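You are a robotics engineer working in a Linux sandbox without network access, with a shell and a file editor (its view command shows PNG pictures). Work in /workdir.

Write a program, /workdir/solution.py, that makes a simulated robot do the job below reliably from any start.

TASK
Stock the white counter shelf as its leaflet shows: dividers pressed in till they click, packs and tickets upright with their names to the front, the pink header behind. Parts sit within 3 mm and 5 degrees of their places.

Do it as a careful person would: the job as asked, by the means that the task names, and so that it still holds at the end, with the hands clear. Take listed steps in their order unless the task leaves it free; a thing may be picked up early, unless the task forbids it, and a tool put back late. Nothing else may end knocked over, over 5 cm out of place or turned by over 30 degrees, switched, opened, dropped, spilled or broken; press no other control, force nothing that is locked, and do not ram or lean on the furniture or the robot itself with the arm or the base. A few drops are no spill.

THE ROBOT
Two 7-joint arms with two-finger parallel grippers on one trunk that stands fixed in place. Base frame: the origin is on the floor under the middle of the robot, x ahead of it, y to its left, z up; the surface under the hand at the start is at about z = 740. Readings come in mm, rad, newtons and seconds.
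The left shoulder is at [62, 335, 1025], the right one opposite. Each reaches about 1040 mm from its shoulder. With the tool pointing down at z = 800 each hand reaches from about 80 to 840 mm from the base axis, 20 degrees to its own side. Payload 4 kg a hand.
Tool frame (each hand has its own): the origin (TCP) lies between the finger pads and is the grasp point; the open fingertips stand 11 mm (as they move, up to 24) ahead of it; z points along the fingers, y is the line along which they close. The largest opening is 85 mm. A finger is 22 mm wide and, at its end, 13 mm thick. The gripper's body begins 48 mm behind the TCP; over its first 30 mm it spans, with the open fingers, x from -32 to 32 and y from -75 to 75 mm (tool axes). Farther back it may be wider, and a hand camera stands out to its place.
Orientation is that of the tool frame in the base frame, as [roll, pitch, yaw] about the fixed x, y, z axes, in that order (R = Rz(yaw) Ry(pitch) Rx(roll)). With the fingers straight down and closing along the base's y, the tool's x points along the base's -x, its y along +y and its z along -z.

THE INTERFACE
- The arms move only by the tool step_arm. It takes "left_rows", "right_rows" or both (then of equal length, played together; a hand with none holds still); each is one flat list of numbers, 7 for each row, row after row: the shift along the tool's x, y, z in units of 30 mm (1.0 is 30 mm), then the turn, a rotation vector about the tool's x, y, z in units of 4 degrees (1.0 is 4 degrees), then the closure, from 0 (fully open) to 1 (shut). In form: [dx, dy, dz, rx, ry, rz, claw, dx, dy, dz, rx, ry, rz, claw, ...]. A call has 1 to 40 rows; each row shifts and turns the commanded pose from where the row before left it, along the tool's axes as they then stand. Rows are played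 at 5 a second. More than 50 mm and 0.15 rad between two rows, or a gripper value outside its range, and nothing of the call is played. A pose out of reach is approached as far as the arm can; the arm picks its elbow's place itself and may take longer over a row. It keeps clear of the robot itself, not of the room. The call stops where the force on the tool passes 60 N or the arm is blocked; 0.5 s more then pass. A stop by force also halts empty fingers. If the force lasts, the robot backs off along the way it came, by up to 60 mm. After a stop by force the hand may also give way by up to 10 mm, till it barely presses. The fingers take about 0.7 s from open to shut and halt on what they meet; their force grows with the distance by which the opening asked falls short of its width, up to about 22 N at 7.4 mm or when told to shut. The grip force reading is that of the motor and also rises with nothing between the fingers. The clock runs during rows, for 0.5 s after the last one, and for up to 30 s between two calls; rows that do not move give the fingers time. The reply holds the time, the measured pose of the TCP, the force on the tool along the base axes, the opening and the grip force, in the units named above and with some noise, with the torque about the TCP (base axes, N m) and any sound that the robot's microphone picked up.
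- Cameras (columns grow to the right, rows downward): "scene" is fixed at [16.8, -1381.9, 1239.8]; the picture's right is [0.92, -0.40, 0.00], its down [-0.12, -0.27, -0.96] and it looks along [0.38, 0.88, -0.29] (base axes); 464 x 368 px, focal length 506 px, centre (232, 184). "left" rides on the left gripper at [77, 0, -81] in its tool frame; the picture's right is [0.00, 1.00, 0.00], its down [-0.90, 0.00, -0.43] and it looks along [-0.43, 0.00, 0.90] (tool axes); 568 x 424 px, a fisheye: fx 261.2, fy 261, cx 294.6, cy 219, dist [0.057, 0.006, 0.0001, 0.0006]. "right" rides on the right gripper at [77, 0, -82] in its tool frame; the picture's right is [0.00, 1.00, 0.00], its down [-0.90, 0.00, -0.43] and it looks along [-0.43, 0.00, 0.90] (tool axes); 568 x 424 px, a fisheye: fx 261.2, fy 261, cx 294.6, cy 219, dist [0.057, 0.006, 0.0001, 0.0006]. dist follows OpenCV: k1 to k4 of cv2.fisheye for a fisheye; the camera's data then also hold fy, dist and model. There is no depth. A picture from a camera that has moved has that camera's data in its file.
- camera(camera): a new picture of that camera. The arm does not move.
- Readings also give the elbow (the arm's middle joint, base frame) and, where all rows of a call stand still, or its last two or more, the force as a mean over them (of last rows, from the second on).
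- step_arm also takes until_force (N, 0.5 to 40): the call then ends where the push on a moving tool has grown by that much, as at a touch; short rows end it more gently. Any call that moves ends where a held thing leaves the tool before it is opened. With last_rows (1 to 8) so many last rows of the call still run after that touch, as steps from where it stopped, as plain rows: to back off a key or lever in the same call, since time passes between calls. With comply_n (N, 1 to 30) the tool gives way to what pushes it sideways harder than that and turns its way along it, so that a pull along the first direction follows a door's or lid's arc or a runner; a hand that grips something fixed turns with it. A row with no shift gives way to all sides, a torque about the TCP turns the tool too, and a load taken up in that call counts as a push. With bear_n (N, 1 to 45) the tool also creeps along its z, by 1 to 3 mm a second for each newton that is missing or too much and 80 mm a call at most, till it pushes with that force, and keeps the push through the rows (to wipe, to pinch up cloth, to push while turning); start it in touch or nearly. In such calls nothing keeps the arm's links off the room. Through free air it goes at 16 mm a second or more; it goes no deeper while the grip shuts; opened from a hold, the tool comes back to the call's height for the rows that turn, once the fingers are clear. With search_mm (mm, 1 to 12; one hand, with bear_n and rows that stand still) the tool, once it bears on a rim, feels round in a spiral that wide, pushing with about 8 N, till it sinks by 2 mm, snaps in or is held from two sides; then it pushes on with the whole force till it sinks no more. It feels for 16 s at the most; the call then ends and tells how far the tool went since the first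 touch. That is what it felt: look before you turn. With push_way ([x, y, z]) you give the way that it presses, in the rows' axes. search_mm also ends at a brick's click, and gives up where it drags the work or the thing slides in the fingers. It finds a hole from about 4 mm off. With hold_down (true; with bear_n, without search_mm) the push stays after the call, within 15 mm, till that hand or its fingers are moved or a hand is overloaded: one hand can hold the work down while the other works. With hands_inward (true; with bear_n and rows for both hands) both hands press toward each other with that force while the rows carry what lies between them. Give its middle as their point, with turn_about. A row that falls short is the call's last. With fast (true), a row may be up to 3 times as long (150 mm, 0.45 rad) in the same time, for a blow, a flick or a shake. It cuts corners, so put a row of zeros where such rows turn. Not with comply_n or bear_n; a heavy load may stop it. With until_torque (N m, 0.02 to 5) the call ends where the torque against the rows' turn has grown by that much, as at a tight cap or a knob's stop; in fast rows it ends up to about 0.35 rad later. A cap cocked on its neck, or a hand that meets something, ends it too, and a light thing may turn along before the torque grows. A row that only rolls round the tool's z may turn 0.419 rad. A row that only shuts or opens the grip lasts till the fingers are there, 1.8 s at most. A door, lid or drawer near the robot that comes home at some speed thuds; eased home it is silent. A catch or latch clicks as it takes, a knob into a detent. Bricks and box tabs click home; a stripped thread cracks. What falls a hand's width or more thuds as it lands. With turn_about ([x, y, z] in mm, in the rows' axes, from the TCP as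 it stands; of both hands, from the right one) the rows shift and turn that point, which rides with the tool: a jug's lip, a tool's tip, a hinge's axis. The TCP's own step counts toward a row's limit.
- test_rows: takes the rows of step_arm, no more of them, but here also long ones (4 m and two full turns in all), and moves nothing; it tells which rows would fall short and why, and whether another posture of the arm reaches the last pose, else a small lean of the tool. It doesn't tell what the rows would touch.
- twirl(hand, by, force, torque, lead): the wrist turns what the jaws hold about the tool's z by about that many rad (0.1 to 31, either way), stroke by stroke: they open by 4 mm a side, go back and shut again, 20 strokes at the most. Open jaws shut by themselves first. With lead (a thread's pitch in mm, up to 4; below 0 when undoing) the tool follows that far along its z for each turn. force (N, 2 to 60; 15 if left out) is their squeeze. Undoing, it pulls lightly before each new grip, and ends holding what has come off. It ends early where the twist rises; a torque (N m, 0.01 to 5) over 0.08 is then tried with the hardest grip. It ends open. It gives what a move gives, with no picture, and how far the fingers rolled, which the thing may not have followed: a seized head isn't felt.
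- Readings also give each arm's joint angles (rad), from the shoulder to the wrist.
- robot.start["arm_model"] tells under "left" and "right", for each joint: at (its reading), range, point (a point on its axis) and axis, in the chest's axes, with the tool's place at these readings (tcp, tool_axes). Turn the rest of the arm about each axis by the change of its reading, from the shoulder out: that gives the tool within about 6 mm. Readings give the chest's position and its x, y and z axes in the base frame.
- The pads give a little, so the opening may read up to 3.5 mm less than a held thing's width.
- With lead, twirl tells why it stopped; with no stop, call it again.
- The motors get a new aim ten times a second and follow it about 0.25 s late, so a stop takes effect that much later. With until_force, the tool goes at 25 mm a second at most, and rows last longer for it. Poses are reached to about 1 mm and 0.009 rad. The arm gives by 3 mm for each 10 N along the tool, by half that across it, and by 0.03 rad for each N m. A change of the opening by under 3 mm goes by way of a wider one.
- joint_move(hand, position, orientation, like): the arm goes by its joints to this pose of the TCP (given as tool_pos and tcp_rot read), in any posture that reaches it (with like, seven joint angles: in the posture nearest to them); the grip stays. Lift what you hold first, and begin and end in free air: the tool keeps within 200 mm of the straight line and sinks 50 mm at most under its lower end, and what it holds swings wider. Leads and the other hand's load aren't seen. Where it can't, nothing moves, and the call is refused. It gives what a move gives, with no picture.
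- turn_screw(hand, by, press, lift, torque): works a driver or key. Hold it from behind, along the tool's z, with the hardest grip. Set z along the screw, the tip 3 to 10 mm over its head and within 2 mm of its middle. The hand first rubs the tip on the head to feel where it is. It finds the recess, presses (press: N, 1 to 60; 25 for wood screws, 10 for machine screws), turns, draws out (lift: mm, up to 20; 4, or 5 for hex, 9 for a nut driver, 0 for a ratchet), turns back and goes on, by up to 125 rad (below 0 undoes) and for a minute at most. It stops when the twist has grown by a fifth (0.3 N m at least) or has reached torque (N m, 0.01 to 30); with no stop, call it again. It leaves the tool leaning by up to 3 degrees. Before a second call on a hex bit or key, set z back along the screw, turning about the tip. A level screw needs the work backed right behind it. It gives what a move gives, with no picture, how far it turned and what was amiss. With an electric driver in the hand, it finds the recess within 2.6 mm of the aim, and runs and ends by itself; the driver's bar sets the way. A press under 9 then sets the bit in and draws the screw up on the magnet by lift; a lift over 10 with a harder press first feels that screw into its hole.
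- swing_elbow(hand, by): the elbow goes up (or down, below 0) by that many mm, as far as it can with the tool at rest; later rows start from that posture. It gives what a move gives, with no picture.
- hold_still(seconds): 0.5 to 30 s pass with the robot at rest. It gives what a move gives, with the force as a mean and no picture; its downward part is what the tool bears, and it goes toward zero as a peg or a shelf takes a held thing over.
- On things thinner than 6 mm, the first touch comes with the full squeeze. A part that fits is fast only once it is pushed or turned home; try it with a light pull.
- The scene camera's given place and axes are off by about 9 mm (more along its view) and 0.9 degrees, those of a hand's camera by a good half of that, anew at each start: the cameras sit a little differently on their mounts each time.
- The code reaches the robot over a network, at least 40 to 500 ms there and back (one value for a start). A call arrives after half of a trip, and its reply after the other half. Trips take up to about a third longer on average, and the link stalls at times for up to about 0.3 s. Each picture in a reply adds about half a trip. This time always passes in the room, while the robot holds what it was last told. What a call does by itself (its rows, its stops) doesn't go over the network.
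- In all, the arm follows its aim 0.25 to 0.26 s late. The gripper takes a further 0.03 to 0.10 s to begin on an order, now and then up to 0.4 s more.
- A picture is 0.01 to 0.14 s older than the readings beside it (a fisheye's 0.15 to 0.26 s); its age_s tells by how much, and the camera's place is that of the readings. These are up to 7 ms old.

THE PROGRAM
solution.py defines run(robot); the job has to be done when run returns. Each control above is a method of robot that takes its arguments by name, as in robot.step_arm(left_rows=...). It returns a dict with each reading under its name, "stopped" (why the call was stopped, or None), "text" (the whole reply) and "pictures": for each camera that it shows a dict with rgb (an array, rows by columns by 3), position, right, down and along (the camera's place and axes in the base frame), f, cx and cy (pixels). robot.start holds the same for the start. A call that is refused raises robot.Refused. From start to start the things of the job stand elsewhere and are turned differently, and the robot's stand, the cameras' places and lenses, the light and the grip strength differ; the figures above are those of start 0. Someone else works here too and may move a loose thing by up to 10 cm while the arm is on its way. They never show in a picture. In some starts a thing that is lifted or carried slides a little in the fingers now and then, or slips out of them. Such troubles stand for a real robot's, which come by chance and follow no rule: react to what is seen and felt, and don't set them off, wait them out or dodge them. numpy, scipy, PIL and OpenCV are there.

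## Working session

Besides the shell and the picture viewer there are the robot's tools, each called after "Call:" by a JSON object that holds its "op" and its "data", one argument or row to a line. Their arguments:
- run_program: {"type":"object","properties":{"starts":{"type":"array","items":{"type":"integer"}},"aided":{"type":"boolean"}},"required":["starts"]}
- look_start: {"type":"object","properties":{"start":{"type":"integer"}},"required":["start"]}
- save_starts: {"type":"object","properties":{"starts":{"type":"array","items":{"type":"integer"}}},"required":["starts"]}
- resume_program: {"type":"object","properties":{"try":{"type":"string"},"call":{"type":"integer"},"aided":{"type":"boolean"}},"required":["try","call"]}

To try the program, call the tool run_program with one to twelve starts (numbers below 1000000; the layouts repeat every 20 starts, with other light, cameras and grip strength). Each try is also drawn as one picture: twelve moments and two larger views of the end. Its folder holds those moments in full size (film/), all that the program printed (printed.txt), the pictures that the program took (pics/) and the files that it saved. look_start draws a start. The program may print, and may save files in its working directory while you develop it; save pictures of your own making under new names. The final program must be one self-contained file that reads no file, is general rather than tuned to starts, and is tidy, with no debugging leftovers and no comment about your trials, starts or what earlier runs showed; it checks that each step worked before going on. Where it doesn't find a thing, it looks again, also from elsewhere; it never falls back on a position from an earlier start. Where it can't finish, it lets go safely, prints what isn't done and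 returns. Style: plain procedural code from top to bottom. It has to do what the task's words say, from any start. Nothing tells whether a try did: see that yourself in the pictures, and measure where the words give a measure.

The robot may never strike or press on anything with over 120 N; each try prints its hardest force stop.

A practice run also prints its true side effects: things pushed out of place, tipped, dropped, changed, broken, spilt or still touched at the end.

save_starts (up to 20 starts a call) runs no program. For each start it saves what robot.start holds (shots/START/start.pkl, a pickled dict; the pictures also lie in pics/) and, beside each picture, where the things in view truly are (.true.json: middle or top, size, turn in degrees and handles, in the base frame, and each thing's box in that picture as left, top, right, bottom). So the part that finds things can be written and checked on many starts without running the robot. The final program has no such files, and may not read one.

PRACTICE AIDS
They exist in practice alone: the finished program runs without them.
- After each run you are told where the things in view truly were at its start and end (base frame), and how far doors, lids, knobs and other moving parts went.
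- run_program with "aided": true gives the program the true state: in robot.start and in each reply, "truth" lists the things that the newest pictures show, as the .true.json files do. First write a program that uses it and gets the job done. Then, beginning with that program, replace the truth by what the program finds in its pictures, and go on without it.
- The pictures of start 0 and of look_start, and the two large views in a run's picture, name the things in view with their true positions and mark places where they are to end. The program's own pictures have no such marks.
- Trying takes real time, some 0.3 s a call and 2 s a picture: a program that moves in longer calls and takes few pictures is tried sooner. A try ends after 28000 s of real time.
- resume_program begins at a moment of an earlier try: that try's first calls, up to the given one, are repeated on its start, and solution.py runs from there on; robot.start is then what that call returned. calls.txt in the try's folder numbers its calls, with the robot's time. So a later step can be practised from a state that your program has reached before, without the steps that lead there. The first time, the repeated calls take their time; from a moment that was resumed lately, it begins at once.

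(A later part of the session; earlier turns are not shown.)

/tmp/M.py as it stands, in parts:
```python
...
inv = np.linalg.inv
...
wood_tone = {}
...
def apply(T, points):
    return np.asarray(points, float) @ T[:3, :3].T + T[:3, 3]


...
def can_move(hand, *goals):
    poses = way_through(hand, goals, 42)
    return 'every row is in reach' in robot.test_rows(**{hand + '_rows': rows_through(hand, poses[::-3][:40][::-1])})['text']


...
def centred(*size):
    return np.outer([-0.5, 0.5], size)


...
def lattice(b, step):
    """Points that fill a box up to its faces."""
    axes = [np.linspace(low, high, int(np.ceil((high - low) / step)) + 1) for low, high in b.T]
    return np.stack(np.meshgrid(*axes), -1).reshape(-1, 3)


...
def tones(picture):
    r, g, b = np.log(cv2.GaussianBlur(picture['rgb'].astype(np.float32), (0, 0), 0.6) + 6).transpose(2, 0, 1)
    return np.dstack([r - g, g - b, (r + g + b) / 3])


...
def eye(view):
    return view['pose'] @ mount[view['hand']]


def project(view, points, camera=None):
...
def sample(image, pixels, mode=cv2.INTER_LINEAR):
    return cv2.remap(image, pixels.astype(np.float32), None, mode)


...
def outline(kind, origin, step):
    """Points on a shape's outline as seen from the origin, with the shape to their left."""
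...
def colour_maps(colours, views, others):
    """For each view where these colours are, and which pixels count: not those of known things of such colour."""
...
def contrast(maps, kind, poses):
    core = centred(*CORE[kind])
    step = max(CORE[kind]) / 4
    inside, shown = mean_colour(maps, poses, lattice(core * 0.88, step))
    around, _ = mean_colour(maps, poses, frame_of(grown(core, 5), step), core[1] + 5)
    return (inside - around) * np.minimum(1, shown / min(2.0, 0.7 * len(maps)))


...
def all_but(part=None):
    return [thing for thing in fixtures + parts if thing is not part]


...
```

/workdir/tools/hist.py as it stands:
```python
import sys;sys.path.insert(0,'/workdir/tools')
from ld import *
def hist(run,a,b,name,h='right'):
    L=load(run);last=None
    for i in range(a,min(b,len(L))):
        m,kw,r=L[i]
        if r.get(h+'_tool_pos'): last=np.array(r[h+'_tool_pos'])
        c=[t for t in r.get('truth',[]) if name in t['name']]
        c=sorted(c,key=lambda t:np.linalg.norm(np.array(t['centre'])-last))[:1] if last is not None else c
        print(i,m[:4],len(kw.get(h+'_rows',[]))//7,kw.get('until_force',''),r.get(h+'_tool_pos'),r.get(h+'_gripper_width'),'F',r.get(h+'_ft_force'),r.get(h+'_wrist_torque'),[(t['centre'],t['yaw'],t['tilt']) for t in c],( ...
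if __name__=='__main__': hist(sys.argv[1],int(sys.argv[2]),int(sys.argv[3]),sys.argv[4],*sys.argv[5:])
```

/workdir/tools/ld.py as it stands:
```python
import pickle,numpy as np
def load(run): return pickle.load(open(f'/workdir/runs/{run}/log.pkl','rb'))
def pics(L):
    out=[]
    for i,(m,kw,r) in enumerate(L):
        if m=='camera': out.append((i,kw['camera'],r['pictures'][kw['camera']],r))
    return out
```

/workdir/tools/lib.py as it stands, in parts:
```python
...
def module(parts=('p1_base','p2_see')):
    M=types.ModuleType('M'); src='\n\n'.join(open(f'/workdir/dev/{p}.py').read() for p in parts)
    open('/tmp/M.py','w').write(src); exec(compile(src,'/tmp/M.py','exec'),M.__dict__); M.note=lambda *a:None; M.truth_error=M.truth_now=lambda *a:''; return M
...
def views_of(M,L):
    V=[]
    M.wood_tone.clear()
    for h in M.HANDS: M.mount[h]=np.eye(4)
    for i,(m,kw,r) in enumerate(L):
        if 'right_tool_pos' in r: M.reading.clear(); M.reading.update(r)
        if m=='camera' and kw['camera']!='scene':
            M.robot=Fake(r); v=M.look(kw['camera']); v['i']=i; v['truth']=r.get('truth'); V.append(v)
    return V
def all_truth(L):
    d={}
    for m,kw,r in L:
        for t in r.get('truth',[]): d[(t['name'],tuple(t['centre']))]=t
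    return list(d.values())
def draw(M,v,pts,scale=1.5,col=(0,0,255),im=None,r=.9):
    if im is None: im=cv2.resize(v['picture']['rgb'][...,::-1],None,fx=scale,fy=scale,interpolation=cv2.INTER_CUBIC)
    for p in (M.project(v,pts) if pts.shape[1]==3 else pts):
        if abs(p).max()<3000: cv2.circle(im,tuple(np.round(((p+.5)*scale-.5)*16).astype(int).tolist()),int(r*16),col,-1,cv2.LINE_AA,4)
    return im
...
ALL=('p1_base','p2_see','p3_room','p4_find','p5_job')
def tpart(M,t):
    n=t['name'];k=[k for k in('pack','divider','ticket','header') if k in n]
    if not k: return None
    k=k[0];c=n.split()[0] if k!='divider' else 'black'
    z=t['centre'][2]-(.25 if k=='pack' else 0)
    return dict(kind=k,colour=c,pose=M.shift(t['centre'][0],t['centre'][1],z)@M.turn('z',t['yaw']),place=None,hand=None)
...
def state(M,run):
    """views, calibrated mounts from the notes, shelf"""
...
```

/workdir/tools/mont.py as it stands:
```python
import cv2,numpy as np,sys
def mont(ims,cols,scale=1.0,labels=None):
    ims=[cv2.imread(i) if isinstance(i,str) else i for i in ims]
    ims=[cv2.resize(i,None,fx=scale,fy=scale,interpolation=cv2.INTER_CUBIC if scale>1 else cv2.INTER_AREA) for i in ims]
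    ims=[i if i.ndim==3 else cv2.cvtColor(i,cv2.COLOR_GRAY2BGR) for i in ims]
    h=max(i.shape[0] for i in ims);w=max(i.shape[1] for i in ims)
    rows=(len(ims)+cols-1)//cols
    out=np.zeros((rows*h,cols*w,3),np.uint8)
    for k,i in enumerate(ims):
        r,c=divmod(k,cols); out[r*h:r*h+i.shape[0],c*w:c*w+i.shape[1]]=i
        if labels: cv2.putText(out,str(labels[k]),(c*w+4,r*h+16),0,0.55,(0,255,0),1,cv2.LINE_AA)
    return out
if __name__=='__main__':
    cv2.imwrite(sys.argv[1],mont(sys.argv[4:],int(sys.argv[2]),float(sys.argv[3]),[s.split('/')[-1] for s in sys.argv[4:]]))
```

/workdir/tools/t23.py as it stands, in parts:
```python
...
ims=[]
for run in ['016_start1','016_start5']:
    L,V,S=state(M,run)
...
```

View /workdir/view/a.png

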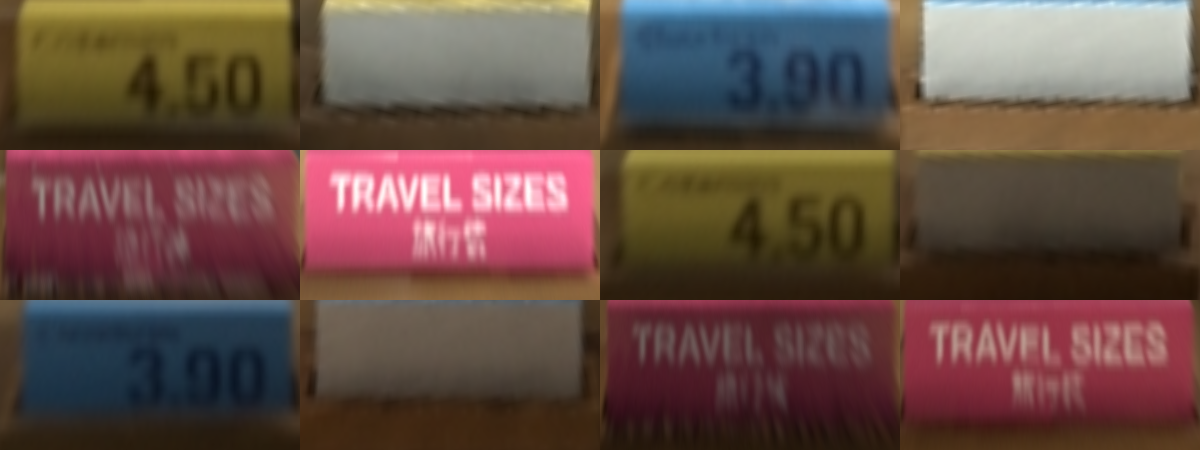

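```bash
cd /workdir/tools && python - <<'E'
from lib import *
for run,a,b in(('016_start3',222,234),('016_start8',208,218),('016_start5',318,330)):
    L=load(run);print(run)
    for i in range(a,b):
        m,kw,r=L[i]
        if m=='test_rows': print(i,list(kw),r['text'][:330].replace('\n',' | '))
        elif 'left_tool_pos' in r: print(i,m,r['left_tool_pos'],r['left_tcp_rot'],r['left_joint angles'],r['right_tool_pos'])
E
grep -nE "meeting|MISHAP|DROPPED|closed|again" ../runs/016_start{3,8}/notes.txt | cut -c1-220
```

```text
016_start3
222 step_arm [410.2, -247.2, 763.5] [-3.021, 0.0, -0.068] [1.176, 1.283, 0.517, 0.572, -0.424, 1.445, -0.845] [378.9, -479.6, 1020.7]
223 step_arm [410.0, -247.9, 763.0] [-3.019, -0.004, -0.07] [1.176, 1.286, 0.517, 0.567, -0.421, 1.447, -0.846] [378.9, -479.6, 1020.7]
224 step_arm [409.9, -248.3, 762.6] [-3.023, -0.002, -0.064] [1.175, 1.286, 0.515, 0.567, -0.424, 1.445, -0.85] [378.8, -479.6, 1020.7]
225 step_arm [410.1, -247.5, 762.6] [-3.025, -0.003, -0.07] [1.178, 1.281, 0.513, 0.583, -0.422, 1.433, -0.841] [378.8, -479.6, 1020.7]
226 step_arm [410.3, -249.5, 764.4] [-3.025, -0.002, -0.079] [1.175, 1.285, 0.511, 0.564, -0.421, 1.447, -0.838] [378.7, -479.6, 1020.7]
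227 ['left_rows'] every row is in reach
228 ['right_rows'] right hand would fall short: row 2, 3, 4, 5, 6, 7, 8, 9, 10, 11, 12 (row 2: the arm would meet the other arm; short by 16.0 mm and 0.087 rad; no clear posture reaches the last pose from here; it does with the tool turned by [-0.262, 0.0, 0.0] rad about the base axes)
229 ['left_rows'] every row is in reach
230 ['right_rows'] right hand would fall short: row 3, 4, 5, 6, 7, 8, 9, 10 (row 3: the arm would meet the other arm; short by 42.0 mm and 0.14 rad; no clear posture reaches the last pose from here; it does with the tool turned by [-0.192, 0.14, 0.14] rad about the base axes)
231 ['left_rows'] every row is in reach
232 ['right_rows'] right hand would fall short: row 2, 3, 4, 5, 6, 7, 8, 9, 10, 11, 12, 13 (row 2: the arm would meet the other arm; short by 8.0 mm and 0.052 rad; no clear posture reaches the last pose from here; it does with the tool turned by [-0.489, 0.175, 0.0] rad about the base axes)
233 ['left_rows'] every row is in reach
016_start8
209 step_arm [392.6, -244.5, 769.7] [2.836, -0.019, -0.274] [1.382, 1.166, 0.988, 1.274, -1.3, 1.171, 0.052] [380.6, -480.4, 1019.9]
210 step_arm [392.9, -245.0, 769.6] [2.838, -0.019, -0.272] [1.382, 1.168, 0.988, 1.269, -1.299, 1.171, 0.047] [380.6, -480.3, 1019.9]
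211 step_arm [392.8, -245.5, 769.4] [2.84, -0.019, -0.272] [1.382, 1.168, 0.988, 1.265, -1.295, 1.173, 0.044] [380.5, -480.3, 1019.9]
212 step_arm [393.2, -245.7, 769.8] [2.84, -0.027, -0.272] [1.386, 1.166, 0.988, 1.272, -1.297, 1.162, 0.047] [380.6, -480.3, 1019.9]
213 ['left_rows'] every row is in reach
214 ['right_rows'] right hand would fall short: row 6, 7, 8, 9, 10, 11, 12 (row 6: the arm would meet the other arm; short by 55.0 mm and 0.314 rad; no clear posture reaches the last pose from here; it does with the tool turned by [0.0, 0.367, 0.367] rad about the base axes)
215 ['left_rows'] every row is in reach
216 ['right_rows'] right hand would fall short: row 4, 5, 6, 7, 8, 9, 10 (row 4: the arm would meet the other arm; short by 15.0 mm and 0.052 rad; no clear posture reaches the last pose from here)
217 ['left_rows'] every row is in reach
016_start5
318 step_arm [431.3, -89.9, 762.8] [2.988, 0.0, -1.564] [0.925, 0.974, 0.276, 1.283, -0.386, 1.052, 1.028] [380.5, -479.6, 1018.8]
319 step_arm [430.5, -89.9, 762.8] [2.99, 0.002, -1.56] [0.927, 0.974, 0.278, 1.285, -0.386, 1.051, 1.023] [380.4, -479.6, 1018.8]
320 step_arm [432.7, -89.9, 762.1] [2.983, -0.003, -1.565] [0.916, 0.979, 0.271, 1.274, -0.386, 1.058, 1.033] [380.4, -479.6, 1018.9]
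321 step_arm [432.2, -89.9, 761.6] [2.99, -0.004, -1.566] [0.92, 0.976, 0.271, 1.285, -0.384, 1.044, 1.031] [380.4, -479.5, 1018.9]
322 step_arm [433.7, -90.3, 764.1] [2.991, -0.007, -1.56] [0.918, 0.972, 0.271, 1.283, -0.386, 1.047, 1.03] [380.3, -479.5, 1018.9]
323 ['left_rows'] every row is in reach
324 ['right_rows'] right hand would fall short: row 7, 8, 9, 10, 11, 12 (row 7: the arm would meet the other arm; short by 19.0 mm and 0.105 rad; no clear posture reaches the last pose from here)
325 ['left_rows'] every row is in reach
326 ['right_rows'] right hand would fall short: row 5, 6, 7, 8, 9, 10 (row 5: the arm would meet the other arm; short by 8.0 mm and 0.017 rad; no clear posture reaches the last pose from here)
327 ['left_rows'] every row is in reach
328 ['right_rows'] right hand would fall short: row 8, 9, 10, 11, 12, 13 (row 8: the arm would meet the other arm; short by 20.0 mm and 0.122 rad; no clear posture reaches the last pose from here)
329 ['left_rows'] every row is in reach
../runs/016_start3/notes.txt:33:[68] closed divider right [-0.49, 0.26, 0.1] 2.8 [0.2, -0.9, 0.2]
../runs/016_start3/notes.txt:36:[73] MISHAP released
../runs/016_start3/notes.txt:37:[74] DROPPED divider [385.27, -256.89, 844.19] 0.5 NOW [379.0, -306.0, 752.0] yaw -91.0 tilt 75
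../runs/016_start3/notes.txt:40:[85] again divider [389.75, -338.65, 744.56] -90.55 96.01 0.83 T[-3.9, -11.1, -33.1] y-0 t75
../runs/016_start3/notes.txt:43:[94] again divider [389.5, -338.97, 744.49] -90.45 96.8 0.78 T[-3.5, -10.8, -33.5] y-1 t75
../runs/016_start3/notes.txt:44:[94] MISHAP no hand can take the divider
../runs/016_start3/notes.txt:47:[104] again divider [389.36, -339.12, 744.28] -90.4 98.07 0.77 T[-3.0, -10.6, -33.8] y-1 t75
../runs/016_start3/notes.txt:48:[104] MISHAP no hand can take the divider
../runs/016_start3/notes.txt:51:[113] again divider [389.59, -338.81, 744.34] -90.33 96.34 0.79 T[-4.0, -10.8, -33.4] y-1 t75
../runs/016_start3/notes.txt:52:[113] MISHAP no hand can take the divider
../runs/016_start3/notes.txt:55:[118] closed divider right [0.24, 0.22, 0.2] 3.3 [-0.4, 0.4, 1.0]
../runs/016_start3/notes.txt:63:[138] MISHAP the divider is not where it was
../runs/016_start3/notes.txt:66:[148] again divider [378.76, -306.3, 752.33] -91.47 70.05 0.88 T[0.2, 0.2, -0.4] y0 t75
../runs/016_start3/notes.txt:69:[155] closed divider left [-0.78, -0.6, 4.0] 9.1 [-1.3, 5.0, 4.7]
../runs/016_start3/notes.txt:70:[155] MISHAP the divider is not in the fingers
../runs/016_start3/notes.txt:71:[156] DROPPED divider [377.38, -303.81, 754.26] 9.1 NOW [378.0, -325.0, 758.0] yaw -103.0 tilt 68
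../runs/016_start3/notes.txt:74:[168] again divider [378.12, -311.84, 776.96] 86.06 18.61 0.65 T[-19.8, -0.8, -17.6] y-6 t93
../runs/016_start3/notes.txt:77:[171] MISHAP the divider is not where it was
../runs/016_start3/notes.txt:80:[181] again divider [376.16, -313.47, 777.82] 87.58 14.41 0.6 T[-16.7, -0.2, -20.6] y-8 t93
../runs/016_start3/notes.txt:83:[190] again divider [377.53, -325.8, 753.73] -94.03 94.69 0.83 T[-0.2, 0.4, -0.9] y-6 t93
../runs/016_start3/notes.txt:86:[198] closed divider right [0.34, -0.33, 0.53] 52.1 [-0.3, 0.6, 2.6]
../runs/016_start3/notes.txt:91:[217] again divider [372.23, -242.86, 744.24] -94.13 97.34 0.95 T[0.4, 0.7, -0.9] y0 t96
../runs/016_start3/notes.txt:94:[226] closed divider left [-0.3, -0.93, 3.17] 52.2 [-0.7, -5.9, 14.0]
../runs/016_start3/notes.txt:95:[274] MISHAP the hands cannot pass the divider
../runs/016_start3/notes.txt:98:[288] again divider [371.67, -244.43, 744.51] -95.69 97.5 0.95 T[0.6, 0.3, -0.4] y-0 t96
../runs/016_start3/notes.txt:101:[296] closed divider left [-0.11, -1.43, 3.92] 52.5 [-0.5, 0.3, 1.8]
../runs/016_start3/notes.txt:102:[344] MISHAP the hands cannot pass the divider
../runs/016_start3/notes.txt:107:[364] again divider [372.61, -242.13, 744.33] -95.06 97.69 0.95 T[0.5, 0.3, -1.1] y0 t96
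../runs/016_start3/notes.txt:110:[372] closed divider left [-1.33, -0.76, 4.49] 52.0 [1.0, 0.6, 2.6]
../runs/016_start3/notes.txt:111:[420] MISHAP the hands cannot pass the divider
../runs/016_start3/notes.txt:113:[422] MISHAP the part slipped out of the fingers
../runs/016_start3/notes.txt:114:[423] DROPPED divider [370.95, -241.67, 837.1] 0.0 NOW [365.0, -236.0, 744.0] yaw 89.0 tilt 96
../runs/016_start3/notes.txt:117:[435] again divider [364.8, -236.7, 744.43] -90.72 97.58 0.95 T[0.5, 0.2, -0.6] y-0 t96
../runs/016_start3/notes.txt:120:[444] closed divider left [0.59, -1.59, 3.17] 52.3 [-1.2, -0.8, 14.2]
../runs/016_start3/notes.txt:121:[492] MISHAP the hands cannot pass the divider
../runs/016_start3/notes.txt:124:[505] again divider [385.82, -343.84, 744.46] -99.68 97.76 0.94 T[14.3, -37.5, -101.0] y8 t96
../runs/016_start3/notes.txt:127:[511] closed divider right [0.03, -0.45, 4.53] 52.4 [0.7, 1.6, 2.8]
../runs/016_start3/notes.txt:132:[531] again divider [428.23, -122.97, 744.38] -160.14 97.62 0.94 T[0.5, -0.7, -1.0] y0 t96
../runs/016_start3/notes.txt:135:[538] closed divider left [-0.14, 0.83, 4.13] 52.5 [-0.8, -0.1, 2.0]
../runs/016_start3/notes.txt:136:[548] meeting [436.43, -20.0, 850.0] [0.0, 20.0, 22.0] 66.95 -17.61
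../runs/016_start3/notes.txt:138:[554] closed divider right [-0.06, 0.09, -0.21] 3.2 [-0.3, 0.4, -0.6]
../runs/016_start3/notes.txt:151:[596] again divider [365.12, -237.67, 744.41] -91.66 97.38 0.95 T[0.5, 0.9, -0.6] y-0 t96
../runs/016_start3/notes.txt:154:[604] closed divider left [-0.98, -1.12, 4.13] 52.5 [-0.2, 0.7, 2.8]
../runs/016_start3/notes.txt:155:[652] MISHAP the hands cannot pass the divider
../runs/016_start3/notes.txt:157:[654] MISHAP the part slipped out of the fingers
../runs/016_start3/notes.txt:158:[655] DROPPED divider [362.91, -238.57, 856.14] 0.0 NOW [373.0, -233.0, 744.0] yaw 90.0 tilt 96
../runs/016_start3/notes.txt:161:[667] again divider [371.93, -234.31, 744.4] -89.65 97.48 0.95 T[0.6, 1.1, -1.2] y-0 t96
../runs/016_start3/notes.txt:164:[676] closed divider left [-0.15, -1.54, 3.85] 52.4 [-0.3, 0.0, 2.3]
../runs/016_start3/notes.txt:165:[724] MISHAP the hands cannot pass the divider
../runs/016_start3/notes.txt:170:[742] again divider [371.25, -242.56, 744.51] -90.46 97.59 0.95 T[0.6, 0.7, -0.5] y0 t96
../runs/016_start3/notes.txt:173:[752] closed divider left [-1.57, -0.82, 3.84] 52.2 [1.9, -3.3, 13.3]
../runs/016_start3/notes.txt:174:[800] MISHAP the hands cannot pass the divider
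../runs/016_start3/notes.txt:176:[810] closed white pack right [0.09, 0.67, -0.25] 43.6 [0.1, -1.3, -0.2]
../runs/016_start3/notes.txt:179:[815] MISHAP released
../runs/016_start3/notes.txt:180:[816] DROPPED white pack [443.34, -405.78, 853.33] 0.0 NOW [430.0, -403.0, 776.0] yaw -105.0 tilt 0
../runs/016_start3/notes.txt:183:[827] again white pack [429.35, -403.53, 775.75] -104.85 0.0 0.85 T[-0.7, 0.5, 0.2] y-0 t0
../runs/016_start3/notes.txt:185:[835] closed white pack right [0.03, 0.4, 0.35] 43.4 [0.6, 0.1, -0.3]
../runs/016_start8/notes.txt:33:[66] closed divider right [-0.0, -0.46, 0.1] 3.2 [-0.3, -0.6, 0.3]
../runs/016_start8/notes.txt:36:[71] MISHAP released
../runs/016_start8/notes.txt:37:[72] DROPPED divider [370.55, -173.21, 843.19] 0.0 NOW [362.0, -220.0, 754.0] yaw -107.0 tilt 70
../runs/016_start8/notes.txt:40:[83] again divider [374.26, -250.8, 744.0] -106.68 97.29 0.81 T[-6.5, -20.6, -27.0] y-0 t70
../runs/016_start8/notes.txt:43:[92] again divider [374.43, -250.68, 743.59] -106.64 95.75 0.79 T[-7.7, -20.7, -26.7] y-0 t70
../runs/016_start8/notes.txt:44:[92] MISHAP no hand can take the divider
../runs/016_start8/notes.txt:47:[102] again divider [374.36, -250.65, 743.82] -106.63 96.59 0.79 T[-7.1, -20.6, -26.8] y-0 t70
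../runs/016_start8/notes.txt:48:[102] MISHAP no hand can take the divider
../runs/016_start8/notes.txt:51:[111] again divider [374.26, -250.72, 743.71] -106.59 96.42 0.79 T[-7.3, -20.5, -26.9] y-0 t70
../runs/016_start8/notes.txt:52:[111] MISHAP no hand can take the divider
../runs/016_start8/notes.txt:55:[114] MISHAP the divider is not where it was
../runs/016_start8/notes.txt:58:[124] again divider [361.23, -220.49, 754.06] -106.33 65.59 0.92 T[-0.2, 0.6, -0.6] y-1 t70
../runs/016_start8/notes.txt:61:[131] closed divider left [-0.51, -0.19, 5.3] 9.1 [-0.2, 1.0, 0.1]
../runs/016_start8/notes.txt:62:[131] MISHAP the divider is not in the fingers
../runs/016_start8/notes.txt:63:[132] DROPPED divider [360.26, -218.87, 754.04] 9.1 NOW [356.0, -240.0, 757.0] yaw -112.0 tilt 71
../runs/016_start8/notes.txt:66:[144] again divider [367.86, -273.15, 743.92] -100.94 96.52 0.72 T[-5.6, -17.9, -31.1] y-0 t77
../runs/016_start8/notes.txt:69:[151] MISHAP the fingers met something at the divider
../runs/016_start8/notes.txt:72:[162] again divider [367.76, -273.88, 744.04] -100.62 96.46 0.72 T[-5.6, -18.6, -30.8] y-0 t77
../runs/016_start8/notes.txt:75:[169] MISHAP the fingers met something at the divider
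../runs/016_start8/notes.txt:78:[179] closed divider right [-0.89, -0.0, -0.6] 3.3 [-0.3, 0.2, -0.1]
../runs/016_start8/notes.txt:85:[203] again divider [354.61, -240.83, 752.14] -105.86 72.56 0.92 T[-0.8, 0.4, 0.3] y6 t77
../runs/016_start8/notes.txt:88:[212] closed divider left [-0.34, -0.34, 1.63] 52.2 [-0.3, 2.2, 5.6]
../runs/016_start8/notes.txt:89:[256] MISHAP the hands cannot pass the divider
../runs/016_start8/notes.txt:94:[277] again divider [356.75, -174.23, 744.11] -105.67 98.31 0.94 T[0.2, 1.1, -0.5] y-0 t96
../runs/016_start8/notes.txt:97:[284] closed divider left [0.65, -0.42, 4.53] 51.9 [0.0, 0.2, 2.8]
../runs/016_start8/notes.txt:98:[286] meeting [421.68, -20.0, 850.0] [0.0, 20.0, 22.0] 46.88 -38.51
../runs/016_start8/notes.txt:100:[295] closed divider right [0.11, -0.12, -0.13] 3.1 [-0.4, 0.6, -0.3]
../runs/016_start8/notes.txt:108:[322] again divider [367.8, -276.01, 743.87] -100.51 97.31 0.93 T[-18.9, 173.0, -108.6] y8 t0
../runs/016_start8/notes.txt:111:[331] closed divider left [0.08, 1.9, 3.58] 52.3 [-2.5, -4.8, 13.8]
../runs/016_start8/notes.txt:112:[367] MISHAP the hands cannot pass the divider
../runs/016_start8/notes.txt:113:[369] MISHAP the left hand fell short
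../runs/016_start8/notes.txt:118:[387] again divider [370.13, -247.47, 743.92] -99.47 97.38 0.92 T[-23.3, 177.2, -77.3] y6 t0
../runs/016_start8/notes.txt:121:[395] closed divider left [-0.17, -1.47, 4.47] 52.2 [-0.7, 0.2, 3.2]
../runs/016_start8/notes.txt:122:[443] MISHAP the hands cannot pass the divider
../runs/016_start8/notes.txt:127:[462] again divider [371.52, -248.21, 743.83] -98.88 97.58 0.91 T[-23.6, 176.4, -76.1] y6 t0
../runs/016_start8/notes.txt:130:[470] closed divider left [-0.52, -1.41, 4.59] 52.0 [-0.3, -0.5, 3.7]
../runs/016_start8/notes.txt:131:[518] MISHAP the hands cannot pass the divider
../runs/016_start8/notes.txt:134:[531] again divider [372.3, -247.93, 743.79] -98.27 97.46 0.93 T[-24.0, 176.4, -73.8] y5 t0
../runs/016_start8/notes.txt:137:[539] closed divider left [-0.84, -1.41, 4.45] 52.0 [-0.6, -0.3, 3.1]
../runs/016_start8/notes.txt:138:[587] MISHAP the hands cannot pass the divider
../runs/016_start8/notes.txt:143:[609] again divider [371.23, -247.95, 744.03] -97.69 97.19 0.92 T[-23.9, 178.3, -72.0] y5 t0
../runs/016_start8/notes.txt:146:[620] closed divider left [-0.38, -1.61, 3.01] 52.2 [-0.4, -3.1, 16.6]
../runs/016_start8/notes.txt:147:[668] MISHAP the hands cannot pass the divider
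../runs/016_start8/notes.txt:148:[670] MISHAP the left hand fell short
../runs/016_start8/notes.txt:153:[692] again divider [371.02, -248.85, 744.09] -97.3 97.53 0.91 T[-22.7, 179.0, -71.7] y4 t0
../runs/016_start8/notes.txt:156:[702] closed divider left [-1.12, -1.95, 3.48] 52.4 [1.9, -3.3, 14.2]
../runs/016_start8/notes.txt:157:[746] MISHAP the hands cannot pass the divider
../runs/016_start8/notes.txt:159:[753] MISHAP the white pack is not where it was
../runs/016_start8/notes.txt:162:[763] again white pack [431.71, -349.37, 775.75] -84.07 0.0 0.86 T[-0.3, 0.3, 0.2] y0 t0
../runs/016_start8/notes.txt:164:[769] closed white pack right [-0.04, -0.44, -0.25] 43.5 [0.2, -1.1, 1.0]
../runs/016_start8/notes.txt:167:[774] MISHAP released
../runs/016_start8/notes.txt:168:[775] DROPPED white pack [472.76, -367.32, 854.58] 0.0 NOW [474.0, -382.0, 776.0] yaw -174.0 tilt 0
../runs/016_start8/notes.txt:171:[786] again white pack [473.79, -382.09, 775.75] -173.71 0.0 0.85 T[-0.2, -0.1, 0.2] y-0 t0
../runs/016_start8/notes.txt:173:[795] closed white pack right [-0.15, 0.29, -0.35] 44.1 [0.1, -0.2, -0.4]
```

```bash
cd /workdir/tools && grep -nE "^\[(24[3-9]|2[5-9][0-9])\]" ../runs/016_start5/notes.txt | cut -c1-200; python hist.py 016_start5 258 263 "yellow ticket" left | cut -c1-260; echo; grep -nE "^\[(1[5-9][0-9]|2[0-3][0-9])\]" ../runs/016_start26/notes.txt | cut -c1-170; echo; grep -E "match white pack|Stopped|Mishap|END" ../runs/016_start17/notes.txt | cut -c1-200
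```

```text
118:[243] MISHAP released
119:[244] DROPPED yellow ticket [445.32, 174.98, 835.17] 0.1 NOW [443.0, 180.0, 741.0] yaw -79.0 tilt 90
120:[255] match yellow ticket False [443.04, 178.13, 766.0] -51.82 0.0 0.45 0.22 [0.53, 1.0, 0.35, 0.54]
121:[255] match yellow ticket True [442.8, 178.72, 741.68] 139.74 90.25 0.92 0.81 [1.39, 2.06, 1.97, 1.47, 1.39, 2.05, 1.98, 1.47]
122:[255] again yellow ticket [442.8, 178.72, 741.68] 139.74 90.25 0.86 T[-1.2, -0.7, -0.4] y-39 t90
123:[259] fits [0.99, 0.62, 0.8]
124:[259] hover yellow ticket [-0.93, 0.0, 1.5] 0.0 0.99 0.97 T[-0.3, -0.7, -1.9] y-38 t90
125:[261] MISHAP the fingers met something at the yellow ticket
126:[272] match yellow ticket False [442.7, 178.9, 766.0] -50.84 0.0 0.45 0.23 [0.49, 1.04, 0.58, 0.5]
127:[272] match yellow ticket True [442.87, 178.76, 741.5] -176.79 90.14 0.92 0.81 [1.5, 1.94, 2.11, 1.34, 1.38, 1.82, 2.0, 1.21]
128:[272] again yellow ticket [442.87, 178.76, 741.5] -176.79 90.14 0.86 T[-1.2, 0.5, 0.4] y-82 t90
129:[277] fits [0.79, 0.99, 0.79]
130:[277] hover yellow ticket [-0.46, -0.0, -1.33] -0.0 0.99 0.97 T[-0.7, 0.5, 1.7] y-82 t90
131:[279] MISHAP the fingers met something at the yellow ticket
132:[290] match yellow ticket False [441.98, 178.64, 766.0] -50.55 0.0 0.45 0.21 [0.49, 1.02, 0.49, 0.41]
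133:[290] match yellow ticket True [442.99, 178.96, 741.82] 137.4 92.05 0.92 0.86 [1.56, 1.99, 2.17, 1.38, 1.56, 1.98, 2.17, 1.38]
134:[290] again yellow ticket [442.99, 178.96, 741.82] 137.4 92.05 0.89 T[-1.0, 0.8, 0.2] y-36 t90
135:[290] MISHAP no hand can take the yellow ticket
136:[293] fits [1.0, 0.57, 0.41]
137:[293] hover pink header [-0.22, 0.04, 0.0] 0.0 1.0 0.99 T[-0.7, -0.2, 0.0] y0 t0
138:[295] closed pink header right [0.05, -0.05, 0.1] 4.2 [-0.6, -0.9, 0.4]
139:[296] route pink header [473.9, -107.9] 70.0 40.0 40.0
258 step 24  [443.2, 177.5, 795.2] 48.5 F [0.7, 1.4, 0.6] [-0.01, -0.02, 0.02] []  
259 came 0  None None F None None []  
260 step 20 5 [441.0, 181.0, 768.4] 48.5 F [0.8, 0.5, 0.6] [0.02, -0.02, 0.0] [] stopped in row 17 (left hand): 
261 step 6 5 [440.6, 180.7, 768.7] 48.5 F [-0.8, 0.2, 1.7] [0.0, 0.03, -0.02] [] stopped in row 3 (left hand):  
262 step 12  [439.8, 180.4, 879.8] 48.5 F [-0.3, 0.4, 0.3] [0.03, 0.01, -0.03] []  

62:[151] shelf check [0.18, 0.23] -0.01 0.91
63:[155] fits [1.0, 0.51, 1.0]
64:[155] hover divider [-0.73, -0.8, 0.0] 0.1 1.0 0.85 T[-159.3, 121.1, 11.0] y34 t0
65:[161] closed divider right [-0.22, -0.31, -0.8] 2.8 [-0.4, -0.3, -0.4]
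66:[161] route divider [479.37, -191.14] 40.0 46.0 46.0
67:[170] mouth divider 0 0 20.2 [-0.38, -0.58, 20.2] T[95.2, 0.0, 0.0] y0 t0
68:[172] mouth divider 0 -1 29.8 [0.06, -0.47, 29.8] T[95.2, 0.0, 0.0] y0 t0
69:[174] mouth divider 0 1 32.6 [0.1, -0.67, 32.6] T[95.2, 0.0, 0.0] y0 t0
70:[176] mouth divider 1.2 0 34.9 [0.01, -0.47, 34.9] T[95.2, 0.0, 0.0] y0 t0
71:[178] mouth divider -1.2 0 38.5 [-0.19, -0.44, 38.5] T[95.2, 0.0, 0.0] y0 t0
72:[180] mouth divider 0 0 40.9 [-0.2, -0.58, 40.9] T[95.2, 0.0, 0.0] y0 t0
73:[181] MISHAP the divider did not go in
74:[183] route divider [595.57, -102.42] 109.0 46.0 46.0
75:[189] set down True [0.22, -0.17, -0.1] T[133.8, -94.6, 11.0] y-90 t0
76:[200] match divider False [479.33, -102.55, 766.0] -178.7 0.0 0.88 0.91 [1.78, 1.79, 1.78, 1.78]
77:[200] match divider True [479.34, -102.47, 766.72] 1.27 0.23 0.91 0.91 [1.82, 1.82]
78:[200] again divider [479.33, -102.55, 766.0] -178.7 0.0 0.89 T[-134.6, 93.5, 11.0] y-89 t0
79:[204] fits [1.0, 0.49, 0.42]
80:[204] hover divider [0.02, 0.41, 0.0] -0.06 1.0 0.83 T[-134.7, 93.0, 11.0] y-89 t0
81:[210] closed divider right [0.16, -0.58, -0.0] 3.1 [-0.8, 0.5, 0.2]
82:[210] route divider [522.95, -102.42] 40.0 46.0 46.0
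83:[217] mouth divider 0 0 18.9 [-0.51, -0.84, 18.9] T[-95.2, -0.0, 0.0] y0 t0
84:[219] mouth divider 0 -1 22.0 [-0.0, -0.76, 22.0] T[-95.2, -0.0, 0.0] y0 t0
85:[221] mouth divider 0 1 24.8 [-0.64, -0.78, 24.8] T[-95.2, -0.0, 0.0] y0 t0
86:[223] mouth divider 1.2 0 26.2 [-0.71, -0.68, 26.2] T[-95.2, -0.0, 0.0] y0 t0
87:[225] mouth divider -1.2 0 29.2 [-0.23, -0.65, 29.2] T[-95.2, -0.0, 0.0] y0 t0
88:[227] mouth divider 0 0 31.2 [0.1, -0.96, 31.2] T[-95.2, -0.0, 0.0] y0 t0
89:[228] MISHAP the divider did not go in
90:[230] route divider [595.57, -102.42] 109.0 46.0 46.0
91:[239] set down True [-1.03, 0.21, 0.2] T[-133.8, 94.6, 11.0] y-90 t0

[59] match white pack False [582.79, 199.29, 775.75] -116.71 0.0 0.19 0.91 [1.11, 0.87, 0.31, 0.37]
[59] match white pack False [436.8, -378.57, 775.75] -121.85 0.0 0.9 0.82 [2.46, 1.54, 2.46, 1.54]
[59] match white pack False [419.86, 296.71, 775.75] -32.5 0.0 0.17 0.0 [0.17, 0.17, 0.17, 0.17]
[59] match white pack False [698.37, -275.22, 775.75] -88.59 0.0 0.49 0.28 [0.77, 0.73, 0.76, 0.73]
[78] match white pack False [710.47, 478.06, 775.75] -0.48 0.0 0.46 0.34 [0.8, 0.79, 0.69, 0.78]
[78] match white pack False [694.02, -266.4, 775.75] 102.76 0.0 0.5 0.32 [0.81, 0.82, 0.72, 0.77]
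[97] match white pack False [710.63, 478.16, 775.75] 178.91 0.0 0.44 0.34 [0.78, 0.77, 0.7, 0.74]
[97] match white pack False [695.05, -265.69, 775.75] -81.27 0.0 0.47 0.32 [0.8, 0.8, 0.74, 0.76]
    raise Mishap('not found: ' + ', '.join(name({'kind': kind, 'colour': colour}) for kind, colour in missing))
<run_path>.Mishap: not found: white pack
[97] END real 996.78 cpu 157.54 sim 340.2
```

```bash
cd /workdir/tools && python hist.py 016_start26 161 178 "zzz" | cut -c1-200; python - <<'E'
from lib import *
M=module(ALL)
L=load('016_start26')
for i in (165,170,172,176): print(L[i][2]['right_joint angles'],L[i][2]['right_tcp_rot'],L[i][2]['right_elbow'],L[i][2]['text'][-300:].split('chest axes')[-1])
L,V,S=state(M,'016_start5')
ims=[v['picture']['rgb'][...,::-1] for v in V if v['i'] in (259,)]
L,V,S=state(M,'016_start17')
print(S[:3,3])
P=[tpart(M,t) for t in all_truth(L[:60]) if 'white' in t['name'] and 'pack' in t['name']]
p=max(P,key=lambda p:p['pose'][0,3]);print(p['pose'][:3,3])
for v in [v for v in V if v['hand']=='left'][4:9]:
    pts,_=M.outline('pack',M.apply(M.inv(p['pose']),M.eye(v)[:3,3]),6)
    ims.append(draw(M,v,M.apply(p['pose'],pts),scale=1))
cv2.imwrite('/workdir/view/a.png',mont(ims,3))
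E
```

```text
161 step 2  [429.1, -264.9, 787.1] 2.8 F [-0.4, -0.3, -0.4] [-0.01, 0.01, -0.06] []  
162 step 40  [602.0, -99.2, 833.6] 2.8 F [-1.0, -0.1, 0.0] [0.01, -0.03, 0.0] []  
163 step 4  [604.4, -98.2, 835.6] 2.8 F [0.1, -0.5, 0.1] [0.05, 0.02, -0.01] []  
164 step 4  [612.7, -98.6, 833.2] 2.8 F [-0.6, -1.0, 0.1] [0.01, -0.02, 0.04] []  
165 step 3  [612.9, -97.7, 834.1] 2.8 F [-2.8, -1.4, -0.5] [0.01, 0.13, -0.03] []  
166 step 12 4 [612.7, -96.0, 827.2] 2.8 F [-4.1, 0.6, -0.4] [-0.01, 0.12, -0.05] [] stopped in row 7  as was asked 
167 step 8 4 [612.7, -96.5, 826.8] 2.8 F [-2.9, -0.6, -0.4] [0.05, 0.08, 0.04] [] stopped in row 4  as was asked 
168 step 3  [612.7, -97.1, 829.0] 2.8 F [-4.5, -0.4, -0.8] [-0.01, 0.22, 0.02] []  
169 step 40 3.5 [612.7, -97.4, 818.7] 2.8 F [-2.3, 0.2, -0.9] [0.0, 0.14, 0.02] [] stopped in row 18  as was aske 
170 step 33 3.5 [612.6, -97.6, 818.4] 2.8 F [-3.4, -0.5, -0.2] [0.01, 0.12, 0.04] [] stopped in row 4  as was asked 
171 step 5  [612.9, -98.5, 828.6] 2.8 F [-4.4, 1.1, -1.8] [0.01, 0.19, -0.03] []  
172 step 40 3.5 [612.7, -98.0, 828.0] 2.8 F [-2.8, -0.6, 0.1] [0.0, 0.04, -0.03] [] stopped in row 5  as was asked 
173 step 3  [612.7, -98.2, 830.9] 2.8 F [-3.2, 0.3, -1.9] [0.0, 0.24, 0.04] []  
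174 step 40 3.5 [612.5, -98.0, 830.8] 2.8 F [-3.2, -0.8, 0.0] [-0.02, 0.07, -0.03] [] stopped in row 4  as was asked 
175 step 3  [612.7, -97.9, 833.4] 2.8 F [-4.1, -0.1, -1.3] [-0.03, 0.21, 0.0] []  
176 step 40 3.5 [612.7, -97.9, 833.1] 2.8 F [-3.3, -1.2, 0.4] [-0.03, 0.11, -0.06] [] stopped in row 4  as was asked 
177 step 3  [612.8, -97.8, 836.8] 2.8 F [-3.3, 0.1, -1.0] [0.0, 0.15, 0.04] []  
[0.454, 0.878, 0.12, 1.19, -0.106, 1.08, -0.293] [3.141, 0.004, 0.033] [352.8, -194.9, 1293.9] : [[1.0, 0.0, 0.0], [0.0, 1.0, 0.0], [0.0, 0.0, 1.0]]
[0.45, 0.892, 0.115, 1.218, -0.108, 1.03, -0.29] [-3.136, -0.003, 0.033] [356.9, -193.4, 1290.0] : [[1.0, 0.0, 0.0001], [0.0, 1.0, 0.0], [-0.0001, 0.0, 1.0]]
stopped in row 4 (right hand): the force on the tool changed by as much as was asked; the commanded pose now lies on the row's line, as far along as the tool got
[0.45, 0.881, 0.117, 1.208, -0.106, 1.054, -0.293] [-3.138, -0.004, 0.03] [356.3, -191.2, 1293.1] : [[1.0, 0.0, 0.0001], [0.0, 1.0, 0.0], [-0.0001, 0.0, 1.0]]
stopped in row 5 (right hand): the force on the tool changed by as much as was asked; the commanded pose now lies on the row's line, as far along as the tool got
[0.454, 0.874, 0.119, 1.203, -0.105, 1.066, -0.297] [-3.14, -0.004, 0.03] [354.5, -193.7, 1294.7] : [[1.0, 0.0, 0.0001], [0.0, 1.0, 0.0], [-0.0001, 0.0, 1.0]]
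stopped in row 4 (right hand): the force on the tool changed by as much as was asked; the commanded pose now lies on the row's line, as far along as the tool got
[ 569.52 -106.47  740.  ]
[703.   263.   775.75]
```

View /workdir/view/a.png

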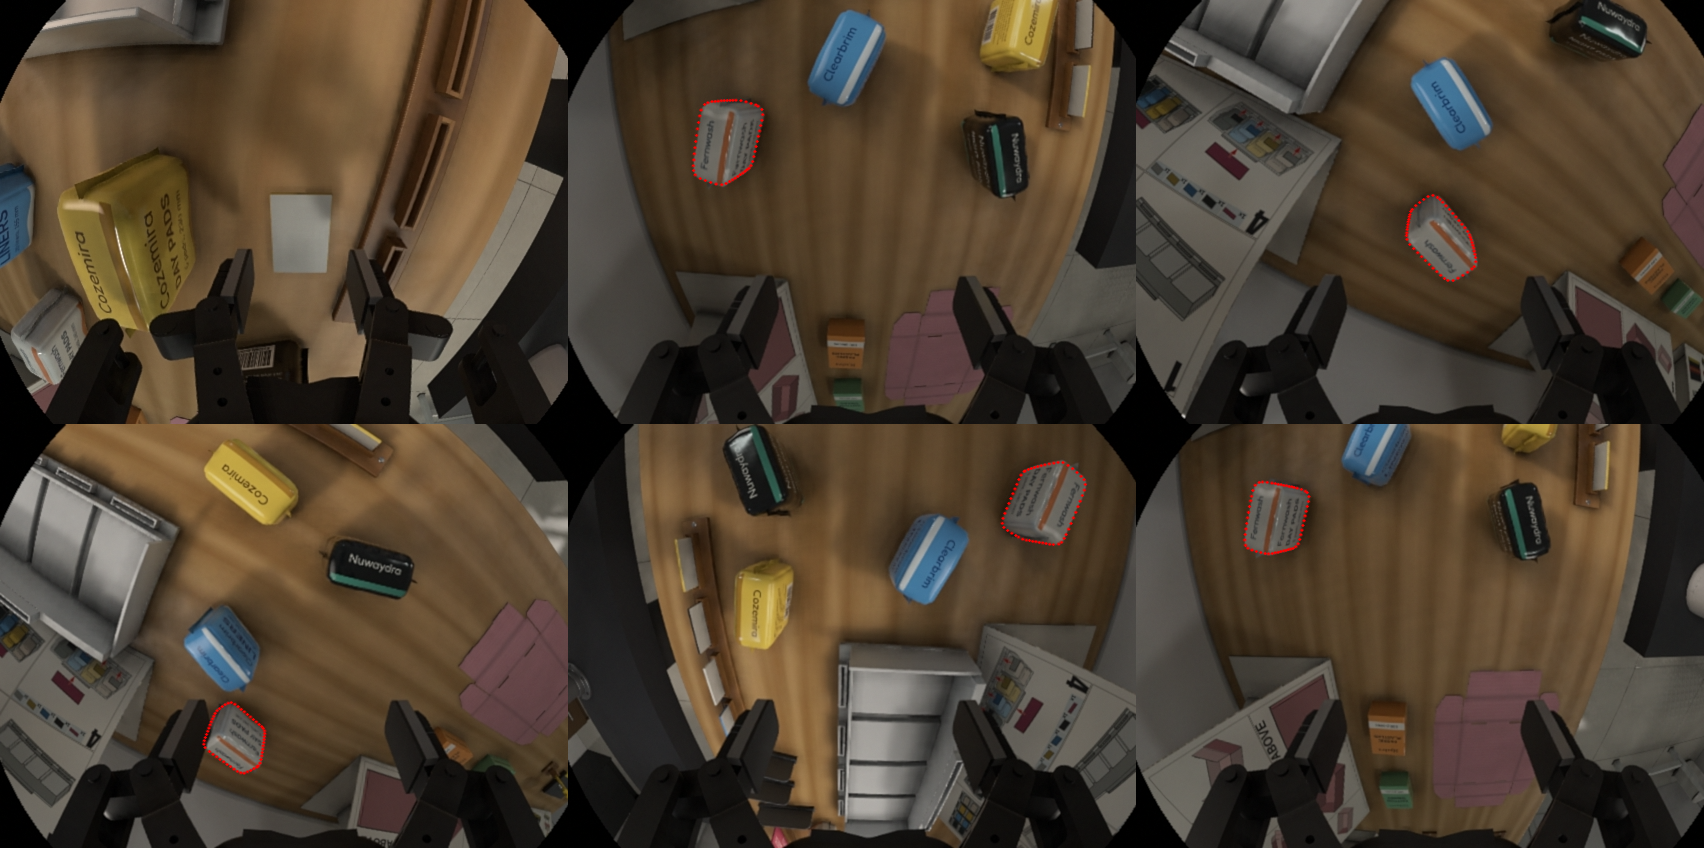

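```bash
cd /workdir/tools && python - <<'E'
from lib import *
M=module(ALL)
L,V,S=state(M,'016_start17')
P=[tpart(M,t) for t in all_truth(L[:60]) if 'white' in t['name'] and 'pack' in t['name']]
p=max(P,key=lambda p:p['pose'][0,3])
vs=[v for v in V if v['hand']=='left'][4:8]
ims=[]
maps=M.colour_maps(['white'],vs,M.all_but())
print(M.contrast(maps,'pack',p['pose'][None]), M.wood_tone)
for v,(_,m) in zip(vs,maps):
    ims.append(np.dstack([v['shares']['white'],v['shares']['black'],(255*(1-m[...,1])).astype(np.uint8)]))
    pts=M.apply(p['pose'],M.lattice(M.centred(60,30,50),8))
    t=M.sample(M.tones(v['picture']),M.project(v,pts[None]))[0]-M.wood_tone['left']
    print(np.percentile(t,[25,50,75],axis=0).T.round(2).tolist())
L=load('016_start26')
for i,(m,kw,r) in enumerate(L[:240]):
    if m=='camera' and 145<i<205: print(i,end=' ')
cv2.imwrite('/workdir/view/a.png',mont(ims,4,.7))
E
ls ../runs/016_start26/film | head -20; head -14 ../runs/016_start26/notes.txt | cut -c1-150
```

```text
[0.844] {'right': array([0.271, 0.431, 4.595], dtype=float32), 'left': array([0.256, 0.418, 4.257], dtype=float32)}
[[-0.24, -0.23, -0.2], [-0.36, -0.35, -0.34], [0.17, 0.34, 0.41]]
[[-0.23, -0.23, -0.18], [-0.36, -0.35, -0.33], [0.23, 0.4, 0.49]]
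[[-0.25, -0.24, -0.23], [-0.37, -0.36, -0.35], [0.24, 0.35, 0.44]]
[[-0.24, -0.23, -0.21], [-0.36, -0.35, -0.34], [0.15, 0.27, 0.38]]
149 151 155 194 196 198 200 204 00_0s.png
01_41s.png
02_65s.png
03_120s.png
04_204s.png
05_307s.png
06_388s.png
07_547s.png
08_758s.png
09_994s.png
10_1106s.png
11_1247s.png
[4] leaflet [130.0, 55.0] 2.45
[11] shelf left [612.05, -96.29] -88.16 0.9 [0.6, 1.54, 0.57] [0.8, -1.12, -7.42]
[11] leaflet [100.0, 40.0] 2.55
[22] shelf right [612.72, -97.67] -88.17 0.96 [0.72, 5.74, -2.83] [-10.16, 9.33, -4.21]
[22] leaflet [100.0, 40.0] 2.56
[59] match white pack False [676.89, 326.41, 775.75] -116.14 0.0 0.89 0.93 [2.57, 1.6]
[59] match white pack False [500.89, -383.26, 775.75] -38.83 0.0 0.91 0.95 [2.67, 1.68, 2.64, 1.66]
[59] match yellow pack False [525.95, 188.17, 775.75] -64.63 0.0 0.86 0.83 [2.25, 1.54, 2.22, 1.51]
[59] match yellow pack False [684.12, -509.52, 775.75] 76.9 0.0 0.83 0.83 [1.52, 1.98, 1.52, 1.98]
[59] match blue pack False [614.25, 198.72, 775.75] -94.09 0.0 0.81 0.92 [2.7, 1.51, 2.7, 1.51]
[59] match blue pack False [566.47, -516.46, 775.75] -91.02 0.0 0.8 0.88 [2.65, 1.46, 2.64, 1.46]
[59] match black pack False [545.64, 314.44, 775.75] 114.77 0.0 0.56 0.76 [1.03, 2.28, 1.01, 2.26]
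[59] match black pack False [624.14, -373.01, 775.75] -70.19 0.0 0.5 0.78 [2.25, 1.07, 2.25, 1.07]
[59] match white pack False [676.89, 326.41, 775.75] -116.14 0.0 0.89 0.93 [2.57, 1.6]
```

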